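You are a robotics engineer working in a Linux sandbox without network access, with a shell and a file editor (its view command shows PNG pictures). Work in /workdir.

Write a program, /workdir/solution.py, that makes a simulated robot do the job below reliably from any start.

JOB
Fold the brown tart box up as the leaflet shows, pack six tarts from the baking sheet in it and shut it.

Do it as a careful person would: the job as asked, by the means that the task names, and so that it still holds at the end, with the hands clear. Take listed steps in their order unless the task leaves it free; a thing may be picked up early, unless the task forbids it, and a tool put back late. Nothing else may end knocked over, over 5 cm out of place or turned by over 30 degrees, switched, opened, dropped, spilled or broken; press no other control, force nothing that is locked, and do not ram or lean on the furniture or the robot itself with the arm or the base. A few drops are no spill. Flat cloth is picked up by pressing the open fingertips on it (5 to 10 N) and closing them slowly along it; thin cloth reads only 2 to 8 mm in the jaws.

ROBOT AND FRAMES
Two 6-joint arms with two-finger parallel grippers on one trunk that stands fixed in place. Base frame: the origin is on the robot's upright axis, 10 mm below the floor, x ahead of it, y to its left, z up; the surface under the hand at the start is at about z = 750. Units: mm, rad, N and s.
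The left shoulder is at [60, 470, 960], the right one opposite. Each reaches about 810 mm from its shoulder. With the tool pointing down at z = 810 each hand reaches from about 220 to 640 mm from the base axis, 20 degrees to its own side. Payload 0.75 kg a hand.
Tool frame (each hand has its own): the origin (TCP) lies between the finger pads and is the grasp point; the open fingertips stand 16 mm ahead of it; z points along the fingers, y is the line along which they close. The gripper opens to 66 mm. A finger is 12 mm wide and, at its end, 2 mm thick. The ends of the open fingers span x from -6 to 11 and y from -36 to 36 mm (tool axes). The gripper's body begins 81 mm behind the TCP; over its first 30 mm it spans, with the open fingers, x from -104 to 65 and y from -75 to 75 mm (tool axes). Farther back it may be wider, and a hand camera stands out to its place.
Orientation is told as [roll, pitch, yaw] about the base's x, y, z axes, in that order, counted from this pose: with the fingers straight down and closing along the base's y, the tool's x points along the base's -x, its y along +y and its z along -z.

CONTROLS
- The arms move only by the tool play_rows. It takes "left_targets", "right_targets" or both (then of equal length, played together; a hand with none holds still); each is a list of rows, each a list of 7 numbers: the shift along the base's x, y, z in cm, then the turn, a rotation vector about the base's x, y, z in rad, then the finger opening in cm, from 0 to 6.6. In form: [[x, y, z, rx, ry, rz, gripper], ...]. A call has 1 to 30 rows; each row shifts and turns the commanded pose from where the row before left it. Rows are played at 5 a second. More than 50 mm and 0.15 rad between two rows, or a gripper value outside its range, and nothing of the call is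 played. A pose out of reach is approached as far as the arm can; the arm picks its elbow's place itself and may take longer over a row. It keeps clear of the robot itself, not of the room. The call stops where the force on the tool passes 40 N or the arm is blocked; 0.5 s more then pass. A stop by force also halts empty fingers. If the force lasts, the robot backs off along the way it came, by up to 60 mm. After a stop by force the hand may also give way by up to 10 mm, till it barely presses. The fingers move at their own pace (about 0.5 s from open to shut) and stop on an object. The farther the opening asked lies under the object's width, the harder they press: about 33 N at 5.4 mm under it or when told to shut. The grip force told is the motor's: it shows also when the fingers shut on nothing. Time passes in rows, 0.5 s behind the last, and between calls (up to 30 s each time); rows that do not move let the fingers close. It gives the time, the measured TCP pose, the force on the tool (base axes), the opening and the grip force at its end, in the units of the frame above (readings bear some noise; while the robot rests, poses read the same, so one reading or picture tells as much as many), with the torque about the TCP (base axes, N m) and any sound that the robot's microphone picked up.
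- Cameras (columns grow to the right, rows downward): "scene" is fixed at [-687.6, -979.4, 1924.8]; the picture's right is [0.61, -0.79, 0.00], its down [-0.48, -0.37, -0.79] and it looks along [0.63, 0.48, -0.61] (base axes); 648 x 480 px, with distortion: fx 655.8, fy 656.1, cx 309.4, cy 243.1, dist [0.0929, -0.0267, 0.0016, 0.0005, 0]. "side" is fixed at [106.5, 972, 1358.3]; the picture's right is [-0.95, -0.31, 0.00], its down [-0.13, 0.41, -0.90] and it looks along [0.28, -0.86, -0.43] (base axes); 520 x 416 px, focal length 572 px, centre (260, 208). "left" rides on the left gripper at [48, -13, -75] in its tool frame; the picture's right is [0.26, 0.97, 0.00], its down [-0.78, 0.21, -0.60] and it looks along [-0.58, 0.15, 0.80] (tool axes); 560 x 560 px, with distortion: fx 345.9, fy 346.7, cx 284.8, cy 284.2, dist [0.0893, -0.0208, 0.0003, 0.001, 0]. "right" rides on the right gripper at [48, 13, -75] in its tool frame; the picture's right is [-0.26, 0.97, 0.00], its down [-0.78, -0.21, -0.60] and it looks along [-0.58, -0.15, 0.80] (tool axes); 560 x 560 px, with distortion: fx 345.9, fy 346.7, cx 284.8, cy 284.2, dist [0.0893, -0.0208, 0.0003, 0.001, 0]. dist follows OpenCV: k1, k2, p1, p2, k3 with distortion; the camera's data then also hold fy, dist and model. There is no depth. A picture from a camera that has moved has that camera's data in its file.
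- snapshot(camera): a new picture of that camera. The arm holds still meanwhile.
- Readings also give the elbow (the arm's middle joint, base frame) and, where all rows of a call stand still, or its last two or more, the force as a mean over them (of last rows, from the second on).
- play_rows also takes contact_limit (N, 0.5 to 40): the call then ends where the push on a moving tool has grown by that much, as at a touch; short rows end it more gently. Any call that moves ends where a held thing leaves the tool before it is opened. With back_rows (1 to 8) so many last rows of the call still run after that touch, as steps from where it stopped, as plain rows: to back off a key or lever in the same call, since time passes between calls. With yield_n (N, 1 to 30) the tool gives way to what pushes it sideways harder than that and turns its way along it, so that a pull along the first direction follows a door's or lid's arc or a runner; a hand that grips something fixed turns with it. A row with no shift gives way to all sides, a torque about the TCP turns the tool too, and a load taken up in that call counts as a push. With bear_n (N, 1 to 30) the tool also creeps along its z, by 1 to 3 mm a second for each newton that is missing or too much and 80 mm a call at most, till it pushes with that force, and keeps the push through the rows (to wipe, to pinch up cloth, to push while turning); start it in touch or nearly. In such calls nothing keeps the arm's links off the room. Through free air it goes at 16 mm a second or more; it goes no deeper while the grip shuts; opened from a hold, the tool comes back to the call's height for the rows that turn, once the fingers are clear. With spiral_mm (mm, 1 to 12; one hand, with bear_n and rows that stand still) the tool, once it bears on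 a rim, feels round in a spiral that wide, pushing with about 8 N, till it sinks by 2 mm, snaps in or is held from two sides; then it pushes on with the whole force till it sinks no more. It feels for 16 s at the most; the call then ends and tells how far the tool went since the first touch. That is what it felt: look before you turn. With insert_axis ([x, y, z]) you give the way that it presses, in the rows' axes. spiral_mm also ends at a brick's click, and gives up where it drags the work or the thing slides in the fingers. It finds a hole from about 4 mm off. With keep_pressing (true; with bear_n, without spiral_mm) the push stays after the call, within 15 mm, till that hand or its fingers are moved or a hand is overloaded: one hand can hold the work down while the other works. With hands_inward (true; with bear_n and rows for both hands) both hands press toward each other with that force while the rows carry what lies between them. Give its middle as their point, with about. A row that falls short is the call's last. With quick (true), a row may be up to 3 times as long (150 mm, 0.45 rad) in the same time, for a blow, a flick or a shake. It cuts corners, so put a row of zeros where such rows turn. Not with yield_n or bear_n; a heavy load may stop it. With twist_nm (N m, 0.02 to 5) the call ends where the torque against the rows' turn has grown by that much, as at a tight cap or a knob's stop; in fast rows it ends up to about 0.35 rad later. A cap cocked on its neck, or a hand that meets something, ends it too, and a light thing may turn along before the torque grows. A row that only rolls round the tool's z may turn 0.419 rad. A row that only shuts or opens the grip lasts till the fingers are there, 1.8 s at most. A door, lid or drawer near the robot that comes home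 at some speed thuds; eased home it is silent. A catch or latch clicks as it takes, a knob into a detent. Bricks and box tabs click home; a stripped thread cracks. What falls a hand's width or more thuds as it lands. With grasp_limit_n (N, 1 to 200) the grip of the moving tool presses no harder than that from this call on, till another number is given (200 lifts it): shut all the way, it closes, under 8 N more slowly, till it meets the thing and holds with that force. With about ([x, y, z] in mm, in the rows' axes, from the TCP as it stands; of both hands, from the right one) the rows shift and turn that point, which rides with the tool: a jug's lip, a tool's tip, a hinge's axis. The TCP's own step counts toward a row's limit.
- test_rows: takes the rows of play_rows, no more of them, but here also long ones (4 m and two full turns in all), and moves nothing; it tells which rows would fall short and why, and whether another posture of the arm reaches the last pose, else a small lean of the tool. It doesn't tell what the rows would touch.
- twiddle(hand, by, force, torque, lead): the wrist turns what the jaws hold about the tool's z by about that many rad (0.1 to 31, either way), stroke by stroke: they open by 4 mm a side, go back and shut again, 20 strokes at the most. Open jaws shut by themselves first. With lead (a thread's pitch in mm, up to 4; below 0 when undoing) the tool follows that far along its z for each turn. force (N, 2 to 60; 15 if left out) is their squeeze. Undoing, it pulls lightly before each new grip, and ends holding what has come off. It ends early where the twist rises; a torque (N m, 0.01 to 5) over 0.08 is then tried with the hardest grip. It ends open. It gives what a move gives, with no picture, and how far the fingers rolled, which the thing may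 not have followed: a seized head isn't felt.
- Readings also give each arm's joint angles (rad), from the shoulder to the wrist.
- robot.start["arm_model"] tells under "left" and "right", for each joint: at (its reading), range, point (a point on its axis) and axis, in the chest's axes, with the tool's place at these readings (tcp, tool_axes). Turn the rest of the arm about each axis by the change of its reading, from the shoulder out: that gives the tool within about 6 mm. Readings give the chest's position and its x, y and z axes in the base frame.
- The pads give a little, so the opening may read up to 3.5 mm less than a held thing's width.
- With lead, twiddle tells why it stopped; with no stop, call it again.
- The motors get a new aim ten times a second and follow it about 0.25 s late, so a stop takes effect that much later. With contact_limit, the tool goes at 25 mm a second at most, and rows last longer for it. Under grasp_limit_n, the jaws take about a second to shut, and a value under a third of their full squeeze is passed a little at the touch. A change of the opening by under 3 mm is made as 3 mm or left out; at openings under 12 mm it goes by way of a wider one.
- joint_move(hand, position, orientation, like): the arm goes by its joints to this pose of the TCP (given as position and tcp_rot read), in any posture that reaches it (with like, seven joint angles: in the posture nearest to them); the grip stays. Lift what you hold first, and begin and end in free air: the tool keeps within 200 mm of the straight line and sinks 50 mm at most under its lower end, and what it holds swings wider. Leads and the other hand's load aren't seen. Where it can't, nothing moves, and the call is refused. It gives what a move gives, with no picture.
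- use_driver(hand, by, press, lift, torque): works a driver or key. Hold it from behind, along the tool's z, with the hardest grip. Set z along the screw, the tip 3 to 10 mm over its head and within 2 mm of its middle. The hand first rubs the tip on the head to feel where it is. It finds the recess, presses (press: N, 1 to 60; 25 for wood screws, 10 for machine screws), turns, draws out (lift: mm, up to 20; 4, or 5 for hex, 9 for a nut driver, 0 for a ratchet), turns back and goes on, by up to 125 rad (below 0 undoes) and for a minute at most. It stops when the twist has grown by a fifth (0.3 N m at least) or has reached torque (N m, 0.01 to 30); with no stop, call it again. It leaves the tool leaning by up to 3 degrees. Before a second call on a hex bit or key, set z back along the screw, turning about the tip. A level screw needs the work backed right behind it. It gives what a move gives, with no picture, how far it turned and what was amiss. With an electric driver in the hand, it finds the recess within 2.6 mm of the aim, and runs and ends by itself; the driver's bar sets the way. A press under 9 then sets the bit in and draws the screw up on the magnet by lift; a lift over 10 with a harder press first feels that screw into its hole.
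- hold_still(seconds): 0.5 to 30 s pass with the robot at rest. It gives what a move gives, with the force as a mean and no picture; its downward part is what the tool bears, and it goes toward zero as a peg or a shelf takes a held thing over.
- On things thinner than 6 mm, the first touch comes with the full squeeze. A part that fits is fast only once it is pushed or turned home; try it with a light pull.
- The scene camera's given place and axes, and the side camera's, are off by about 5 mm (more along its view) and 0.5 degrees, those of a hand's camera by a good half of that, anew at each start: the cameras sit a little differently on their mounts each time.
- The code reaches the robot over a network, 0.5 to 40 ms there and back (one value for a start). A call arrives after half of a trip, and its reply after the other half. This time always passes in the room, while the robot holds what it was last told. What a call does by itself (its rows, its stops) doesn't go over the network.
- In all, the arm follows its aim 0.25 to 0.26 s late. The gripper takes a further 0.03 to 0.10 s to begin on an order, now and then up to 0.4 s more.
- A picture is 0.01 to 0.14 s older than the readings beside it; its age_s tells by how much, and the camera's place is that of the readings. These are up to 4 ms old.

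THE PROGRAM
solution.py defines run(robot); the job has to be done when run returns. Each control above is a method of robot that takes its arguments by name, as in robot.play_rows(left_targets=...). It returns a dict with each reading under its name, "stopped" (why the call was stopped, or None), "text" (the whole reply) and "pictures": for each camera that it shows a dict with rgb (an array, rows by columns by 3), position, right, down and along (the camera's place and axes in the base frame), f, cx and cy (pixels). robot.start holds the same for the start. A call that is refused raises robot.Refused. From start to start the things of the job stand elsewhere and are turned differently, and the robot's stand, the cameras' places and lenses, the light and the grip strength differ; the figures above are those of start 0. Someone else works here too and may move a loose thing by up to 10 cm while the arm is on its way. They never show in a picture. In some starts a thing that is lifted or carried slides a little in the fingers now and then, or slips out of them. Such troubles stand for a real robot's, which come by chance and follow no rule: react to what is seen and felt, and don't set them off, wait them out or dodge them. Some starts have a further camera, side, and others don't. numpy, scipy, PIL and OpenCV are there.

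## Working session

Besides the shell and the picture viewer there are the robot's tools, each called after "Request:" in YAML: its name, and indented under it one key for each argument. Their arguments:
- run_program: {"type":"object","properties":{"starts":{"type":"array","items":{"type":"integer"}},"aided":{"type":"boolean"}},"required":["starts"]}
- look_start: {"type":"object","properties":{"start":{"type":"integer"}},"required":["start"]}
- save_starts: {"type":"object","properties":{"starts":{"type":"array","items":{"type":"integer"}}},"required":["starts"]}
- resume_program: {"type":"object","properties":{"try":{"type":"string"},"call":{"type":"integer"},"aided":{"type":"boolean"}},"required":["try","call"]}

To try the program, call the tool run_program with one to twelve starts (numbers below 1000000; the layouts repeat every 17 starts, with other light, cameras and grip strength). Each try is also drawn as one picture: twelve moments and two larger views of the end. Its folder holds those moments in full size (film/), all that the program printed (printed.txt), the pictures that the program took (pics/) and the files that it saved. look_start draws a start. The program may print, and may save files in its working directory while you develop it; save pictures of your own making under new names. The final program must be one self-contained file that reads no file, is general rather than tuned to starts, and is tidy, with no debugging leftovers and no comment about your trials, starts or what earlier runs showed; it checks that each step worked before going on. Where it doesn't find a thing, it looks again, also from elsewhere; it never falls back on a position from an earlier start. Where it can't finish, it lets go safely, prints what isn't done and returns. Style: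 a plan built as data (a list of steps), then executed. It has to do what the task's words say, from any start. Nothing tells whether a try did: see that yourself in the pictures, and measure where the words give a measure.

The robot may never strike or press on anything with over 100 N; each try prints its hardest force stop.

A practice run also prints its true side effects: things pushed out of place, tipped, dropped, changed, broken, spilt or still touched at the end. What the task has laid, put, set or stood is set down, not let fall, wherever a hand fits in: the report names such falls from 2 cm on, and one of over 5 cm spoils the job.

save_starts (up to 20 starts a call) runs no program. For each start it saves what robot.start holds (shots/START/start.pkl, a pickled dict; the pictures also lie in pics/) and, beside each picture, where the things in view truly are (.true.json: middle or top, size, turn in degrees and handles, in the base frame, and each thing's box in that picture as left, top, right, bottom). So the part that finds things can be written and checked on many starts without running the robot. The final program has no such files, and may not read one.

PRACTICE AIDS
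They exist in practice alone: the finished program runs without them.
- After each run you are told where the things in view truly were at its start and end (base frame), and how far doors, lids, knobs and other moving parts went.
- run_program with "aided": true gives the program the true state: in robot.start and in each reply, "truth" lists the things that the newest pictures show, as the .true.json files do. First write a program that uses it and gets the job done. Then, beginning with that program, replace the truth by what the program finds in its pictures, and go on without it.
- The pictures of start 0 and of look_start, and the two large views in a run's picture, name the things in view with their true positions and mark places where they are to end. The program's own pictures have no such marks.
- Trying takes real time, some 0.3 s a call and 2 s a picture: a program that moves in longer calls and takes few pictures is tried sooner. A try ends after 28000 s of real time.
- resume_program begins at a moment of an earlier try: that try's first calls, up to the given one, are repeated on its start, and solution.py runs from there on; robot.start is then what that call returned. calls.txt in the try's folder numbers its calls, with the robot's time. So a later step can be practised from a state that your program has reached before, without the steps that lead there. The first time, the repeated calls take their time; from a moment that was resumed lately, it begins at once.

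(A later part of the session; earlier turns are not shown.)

```bash
cd /workdir && sed -i 's/>2.5 or abs/>5.5 or abs/' dev/sum.py && python3 dev/sum.py | sed -E 's/mv\([^)]*\) [^;]*;/mv/g; s/ c2=[0-9-]+(\([0-9]+\))? c3=[0-9-]+\([0-9]+\) (FS|NS|FW|NW)/ \2/g' | tr '\n' ' ' | sed 's/==/\n==/g'
```

```text
== 066_start13 0#4: survey [ 449.9 -162.6 733.7] -5.3 [14, 11] [4.5 4.6 5.1 6.8]  1#90: mv FS=3 OFF(2.,6.,1); FS=23 OFF(2.,6.,-0); FS=49 OFF(2.,6.,1); FS=87;  2#182: mv NS=14; NS=35; NS=81; NS=96 NBE=3(-42);  3#275: FFE=79 NBE=1(-42) OFF(2.,6.,0);  4#295: NFE=95(87) OFF(1.,6.,0);  5#317: FBE=83 NFE=94(87) OFF(2.,6.,0);  6#338: NBE=83;  7#358: mv c2=7 c3=-0 OFF(2.,6.,0); c2=15 c3=3;  8#407: c2=10 c3=10 OFF(3.,6.,-0); c2=15(10) c3=11(16);  9#439: c2=28(10) c3=4(23); c2=53(28) c3=22(49);  10#489: c2=53 c3=49 OFF(4.,6.,-0);  11#516: c1=24; c1=45;  12#549: c3=40(47) NS=91;  13#564: FS=87;  14#579: mv c1=90 c2=90(76) c3=90(103);  15#636: mv mv c1=15(90) FW=8 NFE=80(90); c1=17(90) FW=25 NFE=83(90); c1=10(90) c2=90(77) c3=90(102) FFE=81(90) FW=91;  16#721: mv c1=1(90) c2=96(77) c3=92(102) FFE=81(90) NFE=80(90) NW=0; c1=1(90) c2=100(77) c3=91(102) FFE=81(90) NFE=79(90) NW=0; NW=0; NW=0; NW=0; NW=0; NW=0; NW=0; NW=34; mv NW=91;  17#927: c2=90(77) c3=90(102) flap=18; c2=90(77) c3=90(102) flap=41; c2=90(77) c3=90(102) flap=56;  18#979: mv c2=90(78) c3=90(101) flap=68(56) FBE=94(87);  19#1013: c2=90(79) c3=90(100) NBE=95;  20#1033: mv #1060 heard: click, click c2=90(80) c3=90(100) c4=19; c2=90(80) c3=90(99) c4=21;  21#1098: mv #1120 tarts 5 in [104. -67.] | 24 18 13 10 6 | true #1129 tarts 8 in | 18 17 13 13 13 12 10 7 | true grips [471. 137.] 3 [-50, -50, 21] held [476. 143.] [ -2. -0. -11.] gap 45.4 2.3 0.20 set [ 59. -34. 22.] gap 45.3 2.7 #1152 tarts 5 in [ 55. -33.] | 24 17 13 8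 7 | true (61,-36,14) #1161 tarts 8 in [ 52. -35.] | 18 16 13 12 11 8 8 6 | true (61,-36,14) grips [ 410. -148.] -15 [-80, -40, 39] BACK() #1169 tarts 5 in [ 55. -32.] | 24 16 14 9 7 | true (61,-36,14) #1178 tarts 8 in [ 52. -34.] | 18 16 14 13 12 9 7 6 | true (61,-36,14) grips [479. 217.] 3 [-50, -50, 21] held [480. 221.] [ -3. 0. -11.] gap 45.8 2.0 0.20 set [ 62. -37. 30.] gap 44.6 1.8 #1201 tarts 4 in [104. -63.] [ 41. -27.] | 24 19 11 6 | true (63,-38,13) (66,-41,33) #1210 tarts 6 in [105. -63.] | 18 17 12 10 8 8 | true (63,-38,13) (66,-41,33) grips [462. -97.] -11 [-40, -50, 30] BACK() #1218 tarts 4 in [105. -64.] [ 41. -25.] | 24 18 12 7 | true (63,-38,13) (66,-41,33) #1227 tarts 8 in [105. -63.] [ 40. -29.] | 18 17 13 11 9 8 6 6 | true (63,-38,13) (66,-41,33) grips [469. 9.] -11 [20, -50, 15] BACK() #1235 tarts 4 in [105. -63.] [ 40. -27.] | 24 17 13 7 | true (63,-38,13) (66,-41,33) #1244 tarts 8 in [ 39. -29.] | 19 17 13 12 9 8 7 6 | true (63,-38,13) (66,-41,33) grips [491. 293.] 3 [-50, -50, 21] held [490. 296.] [ -2. 0. -10.] gap 45.9 2.7 0.21 set [ 61. -39. 37.] gap 44.4 0.9 #1267 tarts 3 in [ 98. -65.] | 24 18 10 | true (64,-39,12) (68,-44,29,T1) (65,-38,49) #1276 tarts 7 in [ 47. -37.] | 18 18 12 9 9 9 7 | true (64,-39,12) (68,-44,29,T1) (65,-38,49) grips [469. -20.] -19 [0, -50, 21] BACK() #1284 tarts 4 in [ 98. -65.] [ 45. -33.] | 24 18 10 6 | true (64,-39,12) (68,-44,29,T1) (65,-38,49) #1293 tarts 7 in [ 45. -36.] | 18 16 15 9 9 8 7 | true (64,-39,12) (68,-44,29,T1) (65,-38,49) grips [390. 146.] 3 [-50, -50, 21] held [391. 150.] [-2. -0. -9.] gap 45.5 3.0 0.22 set [ 59. -34. 23.] gap 32.5 3.1 #1318 tarts 6 in [27. 1.] | 25 18 14 13 8 7 | true (70,-43,11) (33,-77,25,T67) (79,-53,28,T1) (29,-2,26,T71) grips [385. -32.] 2 [-50, -80, 24] BACKe tart cannot be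 carried  #1333 tarts 6 in [45. -9.] | 25 18 13 10 8 6 | true (69,-43,11) (32,-77,25,T67) (78,-53,28,T1) (45,-10,26,T71) grips [405. -46.] 0 [-50, -80, 24] BACKe tart cannot be carried  #1348 tarts 7 in [46. 1.] [103. -25.] | 25 16 14 14 8 8 6 | true (69,-43,11) (32,-77,25,T67) (78,-53,28,T1) (57,-10,26,T71) grips [ 382. -117.] -23 [-90, -110, 24] BACK() #1356 tarts 9 in [105. -68.] [43. 3.] [ 37. -40.] [103. -25.] | 25 17 15 15 9 7 7 6 6 | true (69,-43,11) (32,-77,25,T67) (78,-53,28,T1) (57,-10,26,T71) grips [401. 225.] 3 [-50, -130, 9] held [400. 226.] [ -2. -0. -11.] gap 44.9 2.9 0.29 set [-59. -34. 23.] gap 45.0 2.7 #1379 tarts 5 in [105. -68.] [55. -9.] | 15 12 11 8 6 | true (69,-43,11) (32,-77,25,T68) (78,-53,28,T1) (57,-10,26,T71) (-59,-36,14) #1388 tarts 7 in [-91. -48.] [50. -6.] | 16 12 11 9 8 6 6 | true (69,-43,11) (32,-77,25,T68) (78,-53,28,T1) (57,-10,26,T71) (-59,-36,14) grips [272. -84.] -12 [-10, -100, 3] BACK() #1396 tarts 5 in [105. -68.] [51. -5.] | 17 13 12 7 7 | true (69,-43,11) (32,-77,25,T68) (78,-53,28,T1) (57,-10,26,T71) (-59,-36,14) #1405 tarts 6 in [-86. -45.] | 16 12 12 9 9 7 | true (69,-43,11) (32,-77,25,T68) (78,-53,28,T1) (57,-10,26,T71) (-59,-36,14) grips [407. 301.] 0 [-60, -80, 24] held [406. 304.] [ 1. 0. -9.] gap 47.3 2.1 0.22 set [ 64. -40. 37.] gap 44.7 1.7 #1428 tarts 4 in [58. -1.] | 20 10 10 6 | true (69,-43,11) (34,-77,25,T61) (77,-56,28,T1) (55,3,26,T71) (-59,-35,14) (60,-39,47) #1437 tarts 5 in [59. -1.] | 20 10 10 8 8 | true (69,-43,11) (34,-77,25,T61) (77,-56,28,T1) (55,3,26,T71) (-59,-35,14) (60,-39,47) #1449 tarts 4 in | 15 10 10 6 | true (69,-43,11) (34,-77,25,T61) (77,-56,28,T1) (55,3,26,T71) (-59,-35,14) (60,-39,47) grips [ 470. -114.] -14 [-40, -110, 39] BACK() #1457 tarts 3 in [102. -65.] [55. 2.] | 18 10 10 | true (69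,-43,11) (34,-77,25,T61) (77,-56,28,T1) (55,3,26,T71) (-59,-35,14) (60,-39,47) #1466 tarts 6 in [56. 2.] [-89. -48.] | 18 10 9 8 8 7 | true (69,-43,11) (34,-77,25,T61) (77,-56,28,T1) (55,3,26,T71) (-59,-35,14) (60,-39,47) grips [423. -41.] -4 [-20, -90, 24] BACKe tart cannot be carried  FAILED not all six tarts are seen in the box end #1475 t=2650 real 2860 cpu 128 
== 066_start2 0#4: survey [ 325.2 -304.5 738.4] -24.1 [13, 10] [4.2 4.2 4.7 5. ]  1#90: FS=0; FS=11; FS=41(37); FS=85;  2#164: mv NS=28(24); mv NS=54; NS=90;  3#255: mv #285!47N BACK FFE=77;  4#293: mv NFE=94(86);  5#328: FBE=84;  6#348: mv NBE=82;  7#384: mv c2=17(12) c3=-1; c2=22 c3=-0;  8#434: c2=22(12) c3=-1(8); c2=26(11) c3=-0(15); c2=29(10) c3=2(22);  9#482: mv c2=56(32) c3=13(38);  10#522: c2=64 c3=38 NBE=74(81);  11#547: c1=22 c2=73(64) c3=26(38); c1=39;  12#580: NS=90;  13#595: FS=85;  14#611: mv gl2/94 c1=94(37) c2=74(61) c3=54(34) FFE=86(79) OFF(-2.,35.,-1); mv gl0/98 c1=78(2) c2=82(-5) c3=67(7) NBE=74(81) OFF(-24.,138.,2) 45/423; c1=90(2) c2=90(-5) c3=90(7) FFE=90(77) NBE=74(81) 212/514; c1=90(2) c2=90(-5) c3=90(7) FFE=90(77) NBE=74(81) 213/513; FAILED the box is not to be seen end #762 t=1524 real 1581 cpu 195 
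== 066_start3 0#4: survey [ 365.2 -194.5 730.5] -17.4 [14, 10] [6. 6.2 7.1 8.2]  1#89: mv FS=5; FS=25; FS=53; FS=91 FBE=2(-36);  2#177: mv NS=4(0); NS=4(0); mv NS=5(1); NS=7(2); mv NS=25(21); NS=41; mv NS=83;  3#363: mv FFE=76;  4#398: mv NFE=81;  5#435: FBE=84;  6#455: mv NBE=86;  7#490: mv c2=17(12) c3=-1; c2=22 c3=-0;  8#540: mv c2=10(15) c3=16(9); c2=9(13) c3=22(17);  9#587: c2=41 c3=28;  10#612: c2=93(77) c3=11(28);  11#637: c1=26(20); mv c1=35 c2=61(74) c3=36(23);  12#685: mv NS=83;  13#715:  14#715: gl9/85 c1=90(41) FS=90(84) FFE=90(79) FBE=-1(83) NS=90(83) NFE=90(80) NBE=-4(86) OFF(-4.,44.,-0) 26/484; c1=41 c2=82(78) c3=21(26) FFE=94(79); mv BACK('the hand is held up') c1=50 c2=78 c3=28; c1=51 c2=83(75) c3=30(38); gl0/91 c1=90(42) c2=90(78) c3=90(33) FBE=77(83) NS=90(83) NFE=90(80) OFF(-6.,25.,-1) 197/382;  15#900: mv c1=90(42) FW=16 NS=90(83) NFE=90(80); c1=90(42) FW=50 NS=90(83) NFE=90(80); c1=24(42) c3=85(33) FW=94 NFE=90(80);  16#975: mv FW=105(94) NFE=98(80) NW=33; mv FW=101(94) NFE=100(81) NW=91;  17#1046: c2=62(77) c3=121(33) flap=16(20) NFE=99(80); c2=62(77) c3=122(33) flap=55 NFE=96(80);  18#1079: mv c1=39(12) c2=85(78) c3=132(36) FBE=67 NFE=99(75); mv c1=40(15) c2=86(78) c3=136(39) FBE=93 NFE=95(81);  19#1148: c1=28(14) c2=94(78) c3=136(39) NFE=96(81) NBE=90(95);  20#1167: c1=28(14) c2=96(78) c3=139(39) c4=19 FW=96(90) NFE=96(81); c1=24(15) c2=87(78) c3=148(39) c4=21 NFE=96(81); c1=27(13) c2=89(78) c3=148(39) c4=24 NFE=94(81);  21#1242: mv #1264 tarts 4 in | 36 27 25 19 | true #1273 tarts 5 in | 27 26 24 22 21 | true #1285 tarts 6 in | 27 26 24 21 21 19 | true grips [497. 130.] 3 [-50, -50, 24] held [496. 130.] [ 1. 0. -10.] gap 42.2 2.2 0.32 set [ 62. -35. 24.] gap 42.0 2.0 #1308 tarts 5 in [ 60. -34.] | 37 28 26 19 18 | true (63,-32,14) #1317 tarts 6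 in [ 57. -34.] | 27 26 25 22 20 19 | true (63,-32,14) grips [499. 201.] 3 [-50, -120, 12] held [500. 203.] [ 1. 0. -10.] gap 42.8 2.8 0.37 set [-60. -35. 24.] gap 42.8 2.6 #1340 tarts 4 in [ 58. -39.] | 37 26 19 18 | true (64,-32,14) (-59,-26,14) #1349 tarts 5 in [ 56. -40.] | 27 26 23 20 19 | true (64,-32,14) (-59,-26,14) #1361 tarts 5 in [ 57. -38.] | 27 26 22 20 16 | true (64,-32,14) (-59,-26,14) grips [422. 127.] 3 [-50, -120, 12] held [423. 128.] [ 0. 0. -9.] gap 44.0 1.4 0.39 set [-60. -36. 30.] gap 44.0 1.1 #1384 tarts 4 in [ 60. -37.] | 37 26 20 17 | true (64,-32,14) (-61,-23,13) (-56,-20,34) #1393 tarts 4 in [ 57. -37.] | 28 26 21 18 | true (64,-32,14) (-61,-23,13) (-56,-20,34) #1405 tarts 4 in [ 59. -35.] | 28 26 21 15 | true (64,-32,14) (-61,-23,13) (-56,-20,34) grips [500. 277.] 3 [-50, -120, 15] held [500. 278.] [ -0. 0. -11.] gap 43.8 2.1 0.34 set [-59. -39. 37.] gap 43.4 2.6 #1428 tarts 3 in [ 59. -39.] | 38 26 19 | true (64,-32,14) (-61,-25,9) (-55,-23,23) (-61,-25,41) #1437 tarts 3 in [ 56. -39.] | 29 27 19 | true (64,-32,14) (-61,-25,9) (-55,-23,23) (-61,-25,41) #1449 tarts 3 in [ 57. -38.] | 29 27 16 | true (64,-32,14) (-61,-25,9) (-55,-23,23) (-61,-25,41) grips [424. 202.] 3 [-50, -120, 15] held [424. 203.] [-1. 0. -9.] gap 42.8 2.6 0.38 set [-58. -41. 41.] gap 40.8 1.8 #1472 tarts 2 in [ 62. -37.] | 26 18 | true (64,-32,14) (-60,-26,8) (-58,-25,19) (-60,-31,32) (24,-22,25,T73) #1481 tarts 2 in [ 62. -38.] | 26 13 | true (64,-32,14) (-60,-26,8) (-58,-25,19) (-60,-31,32) (24,-22,25,T73) #1493 tarts 2 in [ 62. -36.] | 26 13 | true (64,-32,14) (-60,-26,8) (-58,-25,19) (-60,-31,32) (24,-22,25,T73) grips [426. 277.] 3 [-50, -120, 15] held [425. 278.] [ 1. 0. -10.] gap 44.4 0.9 0.36 set [-57. -39. 38.] gap 43.2 2.7 #1516 tarts 2 in [-2. 15.] [ 63. -37.] |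 24 18 | true (63,-32,14) (-60,-25,8) (-60,-25,19) (-60,-27,31,T1) (24,-21,25,T73) (-3,21,14) #1525 tarts 2 in [-4. 15.] [ 63. -38.] | 19 14 | true (63,-32,14) (-60,-25,8) (-60,-25,19) (-60,-27,31,T1) (24,-21,25,T73) (-3,21,14) #1537 tarts 2 in [-2. 16.] [ 63. -35.] | 18 13 | true (63,-32,14) (-60,-25,8) (-60,-25,19) (-60,-27,31,T1) (24,-21,25,T73) (-3,21,14) #1545 tarts 2 in [-2. 17.] [ 62. -35.] | 24 18 | true (63,-32,14) (-60,-25,8) (-60,-25,19) (-60,-27,31,T1) (24,-21,25,T73) (-3,21,14) #1554 tarts 2 in [-4. 17.] [ 62. -37.] | 18 14 | true (63,-32,14) (-60,-25,8) (-60,-25,19) (-60,-27,31,T1) (24,-21,25,T73) (-3,21,14) #1566 tarts 2 in [-3. 17.] [ 62. -34.] | 17 13 | true (63,-32,14) (-60,-25,8) (-60,-25,19) (-60,-27,31,T1) (24,-21,25,T73) (-3,21,14) #1574 tarts 2 in [-2. 17.] [ 62. -35.] | 24 18 | true (63,-32,14) (-60,-25,8) (-60,-25,19) (-60,-27,31,T1) (24,-21,25,T73) (-3,21,14) #1583 tarts 2 in [-4. 17.] [ 62. -36.] | 18 14 | true (63,-32,14) (-60,-25,8) (-60,-25,19) (-60,-27,31,T1) (24,-21,25,T73) (-3,21,14) #1595 tarts 2 in [-3. 17.] [ 62. -34.] | 18 13 | true (63,-32,14) (-60,-25,8) (-60,-25,19) (-60,-27,31,T1) (24,-21,25,T73) (-3,21,14) #1603 tarts 2 in [-2. 17.] [ 63. -34.] | 24 18 | true (63,-32,14) (-60,-25,8) (-60,-25,19) (-60,-27,31,T1) (24,-21,25,T73) (-3,21,14) #1612 tarts 2 in [-4. 18.] [ 63. -36.] | 19 14 | true (63,-32,14) (-60,-25,8) (-60,-25,19) (-60,-27,31,T1) (24,-21,25,T73) (-3,21,14) #1624 tarts 2 in [-3. 18.] [ 62. -34.] | 19 13 | true (63,-32,14) (-60,-25,8) (-60,-25,19) (-60,-27,31,T1) (24,-21,25,T73) (-3,21,14) #1632 tarts 2 in [-2. 18.] [ 63. -34.] | 23 18 | true (63,-32,14) (-60,-25,8) (-60,-25,19) (-60,-27,31,T1) (24,-21,25,T73) (-3,21,14) #1641 tarts 2 in [-4. 18.] [ 63. -36.] | 18 14 | true (63,-32,14) (-60,-25,8) (-60,-25,19) (-60,-27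,31,T1) (24,-21,25,T73) (-3,21,14) #1653 tarts 2 in [-2. 18.] [ 62. -34.] | 19 13 | true (63,-32,14) (-60,-25,8) (-60,-25,19) (-60,-27,31,T1) (24,-21,25,T73) (-3,21,14) #1661 tarts 2 in [-2. 18.] [ 63. -34.] | 24 18 | true (63,-32,14) (-60,-25,8) (-60,-25,19) (-60,-27,31,T1) (24,-21,25,T73) (-3,21,14) #1670 tarts 2 in [-4. 18.] [ 63. -36.] | 19 14 | true (63,-32,14) (-60,-25,8) (-60,-25,19) (-60,-27,31,T1) (24,-21,25,T73) (-3,21,14) #1682 tarts 2 in [-2. 18.] [ 63. -33.] | 19 13 | true (63,-32,14) (-60,-25,8) (-60,-25,19) (-60,-27,31,T1) (24,-21,25,T73) (-3,21,14) #1690 tarts 2 in [-2. 18.] [ 63. -35.] | 23 19 | true (63,-32,14) (-60,-25,8) (-60,-25,19) (-60,-27,31,T1) (24,-21,25,T73) (-3,21,14) #1699 tarts 2 in [-4. 18.] [ 62. -36.] | 18 15 | true (63,-32,14) (-60,-25,8) (-60,-25,19) (-60,-27,31,T1) (24,-21,25,T73) (-3,21,14) #1711 tarts 2 in [-2. 18.] [ 62. -33.] | 18 13 | true (63,-32,14) (-60,-25,8) (-60,-25,19) (-60,-27,31,T1) (24,-21,25,T73) (-3,21,14) #1719 tarts 2 in [-2. 18.] [ 62. -34.] | 24 18 | true (63,-32,14) (-60,-25,8) (-60,-25,19) (-60,-27,31,T1) (24,-21,25,T73) (-3,21,14) #1728 tarts 2 in [-4. 18.] [ 62. -35.] | 18 14 | true (63,-32,14) (-60,-25,8) (-60,-25,19) (-60,-27,31,T1) (24,-21,25,T73) (-3,21,14) #1740 tarts 2 in [-3. 18.] [ 62. -33.] | 18 13 | true (63,-32,14) (-60,-25,8) (-60,-25,19) (-60,-27,31,T1) (24,-21,25,T73) (-3,21,14) #1748 tarts 2 in [-2. 18.] [ 63. -34.] | 24 19 | true (63,-32,14) (-60,-25,8) (-60,-25,19) (-60,-27,31,T1) (24,-21,25,T73) (-3,21,14) #1757 tarts 2 in [-4. 18.] [ 63. -36.] | 19 14 | true (63,-32,14) (-60,-25,8) (-60,-25,19) (-60,-27,31,T1) (24,-21,25,T73) (-3,21,14) #1769 tarts 2 in [-2. 18.] [ 62. -33.] | 19 13 | true (63,-32,14) (-60,-25,8) (-60,-25,19) (-60,-27,31,T1) (24,-21,25,T73) (-3,21,14) #1777 tarts 2 in [-2. 18.]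 [ 63. -34.] | 24 18 | true (63,-32,14) (-60,-25,8) (-60,-25,19) (-60,-27,31,T1) (24,-21,25,T73) (-3,21,14) #1786 tarts 2 in [-4. 18.] [ 63. -36.] | 19 14 | true (63,-32,14) (-60,-25,8) (-60,-25,19) (-60,-27,31,T1) (24,-21,25,T73) (-3,21,14) #1798 tarts 2 in [-3. 18.] [ 62. -33.] | 19 13 | true (63,-32,14) (-60,-25,8) (-60,-25,19) (-60,-27,31,T1) (24,-21,25,T73) (-3,21,14) FAILED not all six tarts are seen in the box end #1800 t=3098 real 3183 cpu 164 
== 066_start5 0#4: survey [ 396.8 -128.7 740.2] 1.8 [14, 11] [4.8 5. 5.4 6.6]  1#89: mv FS=0; FS=3; FS=25; FS=47; FS=89;  2#198: mv NS=0; NS=0; NS=0; NS=0; NS=0; mv NS=0; NS=1; NS=3; NS=4; mv NS=23; NS=43; mv NS=84;  3#463: FFE=77;  4#483: NFE=86;  5#503: FBE=83;  6#523: NBE=85;  7#543: c2=11 c3=3; c2=23(19) c3=5;  8#576: c2=24(16) c3=10(20);  9#592: c2=59(46) c3=14(28);  10#616: c2=84(77) c3=21(28);  11#641: c1=21 c2=85(78) c3=14(22); c1=38;  12#674: c3=16(22) NS=84;  13#689: FS=89;  14#704: mv gl11/88 c1=90(24) FS=90(84) FFE=90(77) FW=101(0) NS=90(84) NFE=90(82) OFF(21.,168.,-1) 49/507; c1=24 c2=78 c3=26; mv #817 heard: click, click c1=90 c2=90(82) c3=90(97);  15#831: mv FW=29; FW=90;  16#885: mv NW=29; NW=86; NW=100;  17#961: c2=90(82) c3=90(97) flap=35; c2=90(82) c3=90(97) flap=58;  18#998: c2=90(84) FBE=94;  19#1018: NBE=96;  20#1037: mv c4=20; c4=24;  21#1102: #1109 tarts 5 in | 34 26 25 18 10 | true #1118 tarts 5 in | 29 28 24 23 10 | true #1130 tarts 6 in | 26 26 24 23 19 18 7 | true grips [588. 208.] 2 [-50, -60, 24] held [586. 207.] [ 1. 0. -8.] gap 45.6 9.1 0.29 set [ 60. -36. 27.] gap 44.5 3.8 #1153 tarts 5 in [ 55. -36.] | 34 26 25 18 12 | true (60,-39,13) #1162 tarts 6 in [ 54. -36.] | 28 27 24 23 12 6 | true (60,-39,13) grips [503. 159.] 3 [-50, -120, 15] held [510. 175.] [ 0. -0. -10.] gap 47.5 1.9 0.31 set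 [-58. -34. 23.] gap 47.0 2.2 #1185 tarts 5 in [ 55. -35.] | 34 26 24 18 13 | true (60,-39,13) (-61,-35,13) #1194 tarts 5 in [ 54. -36.] | 29 28 24 24 12 | true (60,-39,13) (-61,-35,13) #1206 tarts 5 in [ 55. -35.] | 26 26 24 24 8 7 6 | true (60,-39,13) (-61,-35,13) grips [562. 272.] 3 [-50, -120, 15] held [562. 276.] [ -3. 0. -11.] gap 45.8 3.3 0.29 set [-57. -38. 32.] gap 45.8 3.2 #1229 tarts 4 in [ 55. -35.] | 34 24 18 13 | true (60,-39,13) (-63,-34,13) (-61,-41,33) #1238 tarts 4 in [ 54. -36.] | 29 28 24 12 | true (60,-39,13) (-63,-34,13) (-61,-41,33) #1250 tarts 4 in [ 55. -35.] | 26 26 24 8 7 | true (60,-39,13) (-63,-34,13) (-61,-41,33) grips [539. 342.] 3 [-50, -120, 15] held [536. 345.] [ -3. 0. -11.] gap 47.9 1.9 0.29 set [-54. -38. 39.] gap 43.7 2.9 #1273 tarts 3 in [ 55. -35.] | 34 18 12 | true (60,-39,13) (-70,-32,11,T1) (-62,-42,27) (-61,-38,45) #1282 tarts 4 in [ 54. -36.] [-73. -27.] | 29 28 12 10 | true (60,-39,13) (-70,-32,11,T1) (-62,-42,27) (-61,-38,45) #1294 tarts 4 in [-73. -27.] [ 55. -34.] | 26 26 10 8 6 6 | true (60,-39,13) (-70,-32,11,T1) (-62,-42,27) (-61,-38,45) grips [288. -82.] 2 [0, -90, 6] held [288. -84.] [ -1. -0. -15.] gap 58.8 2.1 0.10 BACKe tart cannot be carried  #1312 tarts 3 in [-73. 5.] [ 56. -35.] | 34 13 12 | true (60,-39,13) (-77,3,11,T1) (-54,-28,21,T29) (-2,-53,13) #1321 tarts 4 in [-59. -20.] [ 54. -36.] | 29 28 15 11 | true (60,-39,13) (-77,3,11,T1) (-54,-28,21,T29) (-2,-53,13) #1333 tarts 5 in [-59. -20.] [ 1. -44.] [ 56. -34.] | 26 26 15 13 8 6 | true (60,-39,13) (-77,3,11,T1) (-54,-28,21,T29) (-2,-53,13) grips [486. 244.] 3 [-50, -60, 12] BACKe tart cannot be carried  #1348 tarts 3 in [-73. 5.] [ 55. -35.] | 20 13 11 | true (60,-39,13) (-77,3,11,T1) (-54,-28,21,T29) (-2,-53,13) #1357 tarts 4 in [-60. -19.] [ 54. -36.] | 29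 20 15 11 | true (60,-39,13) (-77,3,11,T1) (-54,-28,21,T29) (-2,-53,13) #1369 tarts 5 in [-59. -20.] [ 1. -44.] [ 55. -34.] | 27 24 15 13 7 7 | true (60,-39,13) (-77,3,11,T1) (-54,-28,21,T29) (-2,-53,13) grips [301. -74.] 2 [-30, -40, 6] held [305. -81.] [ 1. -0. -10.] gap 44.9 2.7 0.18 set [-59. -34. 23.] gap 44.9 2.1 #1391 tarts 5 in [-72. 5.] [ 55. -35.] [ 2. -46.] | 23 18 13 12 6 | true (60,-39,13) (-78,5,11,T1) (-58,-32,20,T26) (-2,-53,13) #1400 tarts 5 in [ 54. -36.] [-75. 4.] [ 2. -46.] | 29 23 11 11 6 | true (60,-39,13) (-78,5,11,T1) (-58,-32,20,T26) (-2,-53,13) #1412 tarts 5 in [ -1. -44.] [-74. 3.] [ 55. -34.] | 27 24 12 9 8 7 6 | true (60,-39,13) (-78,5,11,T1) (-58,-32,20,T26) (-2,-53,13) grips [286. -52.] 2 [0, -40, 6] held [278. -54.] [ 0. 0. -9.] gap 24.1 0.1 0.18 BACKe tart cannot be carried  #1430 tarts 5 in [ 56. -35.] [-50. 2.] [ 4. -50.] | 24 22 12 11 10 | true (61,-39,13) (-55,-1,11,T1) (-50,-38,21,T32) (1,-55,13) #1439 tarts 5 in [ 54. -36.] [ 4. -50.] [-54. 1.] | 29 24 11 10 8 | true (61,-39,13) (-55,-1,11,T1) (-50,-38,21,T32) (1,-55,13) #1451 tarts 5 in [ 3. -48.] [-55. -0.] [ 55. -34.] | 27 24 9 8 7 | true (61,-39,13) (-55,-1,11,T1) (-50,-38,21,T32) (1,-55,13) grips [ 365. -101.] -5 [-120, -30, 36] BACKe tart cannot be carried  #1466 tarts 4 in [ 55. -40.] [-51. 0.] | 24 23 12 12 | true (61,-37,13) (-55,0,11,T1) (-54,-41,20,T26) (-1,-62,13,T1) #1475 tarts 4 in [-57. -5.] [ 54. -41.] | 29 23 12 11 | true (61,-37,13) (-55,0,11,T1) (-54,-41,20,T26) (-1,-62,13,T1) #1487 tarts 5 in [ 1. -59.] [-57. -5.] [ 55. -40.] | 26 24 12 12 8 | true (61,-37,13) (-55,0,11,T1) (-54,-41,20,T26) (-1,-62,13,T1) grips [304. -59.] 1 [-30, -40, 6] held [304. -61.] [ 0. 0. -10.] gap 47.9 1.6 0.18 set [-58. -37. 28.] gap 39.1 1.3 #1511 tarts 3 in [ 55. -35.] | 24 23 12 | true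 (60,-38,13) (-67,-27,23,T48) (-52,-56,12) (-0,-61,13) #1520 tarts 4 in [-70. -22.] [ 53. -36.] | 29 24 15 11 | true (60,-38,13) (-67,-27,23,T48) (-52,-56,12) (-0,-61,13) #1532 tarts 5 in [-70. -22.] [ 3. -53.] [ 55. -34.] | 26 23 15 12 8 | true (60,-38,13) (-67,-27,23,T48) (-52,-56,12) (-0,-61,13) grips [566. 224.] 3 [-50, -60, 12] held [569. 223.] [ -1. 0. -11.] gap 46.2 2.3 0.31 set [59. 25. 24.] gap 46.2 2.8 #1555 tarts 3 in [55. 21.] [ 55. -35.] | 23 12 12 | true (60,-38,13) (-67,-27,23,T48) (-52,-56,12) (-0,-61,13) (61,21,13) #1564 tarts 4 in [-69. -22.] [54. 20.] [ 53. -36.] | 29 18 14 11 | true (60,-38,13) (-67,-27,23,T48) (-52,-56,12) (-0,-61,13) (61,21,13) #1576 tarts 5 in [-69. -22.] [ 3. -52.] [57. 22.] [ 55. -34.] | 27 18 12 9 7 6 | true (60,-38,13) (-67,-27,23,T48) (-52,-56,12) (-0,-61,13) (61,21,13) grips [461. 317.] 3 [-50, -40, 0] held [460. 314.] [ 5. -0. -9.] gap 46.0 2.5 0.36 set [ 0. 23. 26.] gap 46.0 2.9 #1599 tarts 4 in [ 0. 23.] [ 55. -35.] [57. 21.] [ 4. -53.] | 19 12 11 7 | true (60,-38,13) (-67,-27,23,T48) (-52,-56,12) (-0,-61,13) (61,21,13) (-1,23,13) #1608 tarts 5 in [-69. -22.] [-2. 22.] [54. 21.] [ 53. -35.] [ 4. -53.] | 19 13 12 11 7 | true (60,-38,13) (-67,-27,23,T48) (-52,-56,12) (-0,-61,13) (61,21,13) (-1,23,13) #1620 tarts 5 in [-69. -22.] [ 0. 23.] [ 2. -52.] [58. 22.] [ 54. -34.] | 19 12 11 9 7 6 | true (60,-38,13) (-67,-27,23,T48) (-52,-56,12) (-0,-61,13) (61,21,13) (-1,23,13) grips [ 364. -113.] -4 [-110, -50, 30] held [ 368. -112.] [ 3. -0. -8.] gap 47.5 2.1 0.13 set [ -1. -38. 26.] gap 47.5 1.6 #1642 tarts 4 in [ 0. 23.] [ 5. -42.] [56. 21.] [ 55. -35.] | 18 11 11 10 | true (60,-38,13) (-67,-27,23,T48) (-53,-57,12) (5,-44,13) (60,21,13) (-1,23,13) #1651 tarts 5 in [-70. -20.] [54. 21.] [-1. 22.] [ 2. -42.] [ 54. -35.] | 16 12 11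 11 8 | true (60,-38,13) (-67,-27,23,T48) (-53,-57,12) (5,-44,13) (60,21,13) (-1,23,13) #1663 tarts 5 in [-70. -20.] [ 1. 24.] [58. 22.] [ 56. -33.] [ 3. -41.] | 16 11 9 7 7 6 | true (60,-38,13) (-67,-27,23,T48) (-53,-57,12) (5,-44,13) (60,21,13) (-1,23,13) #1671 tarts 4 in [ 1. 23.] [58. 21.] [ 5. -41.] [ 56. -35.] | 17 12 11 11 | true (60,-38,13) (-67,-27,23,T48) (-53,-57,12) (5,-44,13) (60,21,13) (-1,23,13) #1680 tarts 5 in [-68. -20.] [54. 21.] [-1. 22.] [ 3. -41.] [ 54. -35.] | 18 12 11 11 9 | true (60,-38,13) (-67,-27,23,T48) (-53,-57,12) (5,-44,13) (60,21,13) (-1,23,13) #1692 tarts 5 in [-68. -20.] [ 1. 24.] [58. 22.] [ 56. -33.] [ 3. -41.] | 18 11 9 7 7 6 | true (60,-38,13) (-67,-27,23,T48) (-53,-57,12) (5,-44,13) (60,21,13) (-1,23,13) #1700 tarts 4 in [ 1. 23.] [ 5. -41.] [58. 21.] [ 56. -35.] | 18 12 12 10 | true (60,-38,13) (-67,-27,23,T48) (-53,-57,12) (5,-44,13) (60,21,13) (-1,23,13) #1709 tarts 5 in [-69. -21.] [55. 21.] [ 2. -40.] [-1. 22.] [ 54. -35.] | 18 12 11 11 9 | true (60,-38,13) (-67,-27,23,T48) (-53,-57,12) (5,-44,13) (60,21,13) (-1,23,13) #1721 tarts 5 in [-69. -21.] [ 1. 23.] [58. 22.] [ 3. -40.] [ 56. -33.] | 18 11 9 7 7 7 | true (60,-38,13) (-67,-27,23,T48) (-53,-57,12) (5,-44,13) (60,21,13) (-1,23,13) FAILED not all six tarts are seen in the box end #1723 t=2983 real 3038 cpu 168 
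== 066_start7 0#4: survey [ 361.9 -226.4 740.1] 6.4 [14, 10] [4.5 4.8 5.5 7.6]  1#89: FS=0; FS=0; FS=1; FS=22; FS=44; FS=86;  2#199: mv NS=29; mv NS=57; NS=93;  3#290: mv FFE=77;  4#325: mv NFE=87;  5#360: FBE=81;  6#380: mv NBE=83;  7#415: c2=14(3) c3=2(13); c2=22(3) c3=8(28);  8#448: mv c2=32(3) c3=15(46);  9#481: c2=27(6) c3=46(68);  10#504: c1=0(9) c2=38(6) c3=45(69); c1=0(19) c2=69(6) c3=23(69);  11#547: c1=28 c2=55(6) c3=18(69); c1=40(47) c2=57(6) c3=24(68);  12#580:  13#580: mv FS=86;  14#610: c1=52 c2=32 c3=74; c1=52 c2=33 c3=74; c1=52 c2=34 c3=74; c1=52 c2=33 c3=74; c1=52 c2=34 c3=74; mv c1=52 c2=34 c3=74; FAILED the fold does not hold end #892 t=1733 real 1856 cpu 70 
== 066_start8 0#4: survey [ 434.6 -288.7 742.9] 10.9 [14, 10] [3.3 3.8 4.3 5.1]  1#91: mv FS=4 OFF(-6.,1.,-1); FS=25 OFF(-6.,1.,-0); FS=50 OFF(-6.,-0.,-0); FS=87;  2#185: mv NS=4; NS=27; NS=57; NS=89 NBE=8(-28);  3#274: FFE=80 NBE=1(-28) OFF(-6.,-2.,-0);  4#294: NFE=94(87);  5#314: FBE=84;  6#334: NBE=84;  7#354: c2=17(12) c3=-1; c2=22 c3=-1;  8#387: c2=25(18) c3=-3(8); c2=26(17) c3=0(12);  9#419: c2=57 c3=15;  10#444: c2=62(87) c3=45(16);  11#469: c1=23 c2=76(87) c3=27(13); c1=40 c2=65(75) c3=22(13) OFF(-6.,-2.,-0);  12#502: NS=90 OFF(-6.,-2.,-0);  13#517: FS=87;  14#532: mv gl0/96 c1=90(43) c2=90(85) c3=90(14) FFE=90(81) OFF(-3.,36.,9) 74/519; c1=43 c2=85 c3=14; mv c1=52 c2=71(79) c3=40(34) OFF(-6.,-0.,-0); c1=52 c2=70(77) c3=44(36); c1=52 c2=68(76) c3=46(38) OFF(-6.,-1.,-0); c1=52 c2=71(76) c3=44(38); c1=52 c2=68(76) c3=47(38); FAILED the fold does not hold end #823 t=1604 real 1720 cpu 82 
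```

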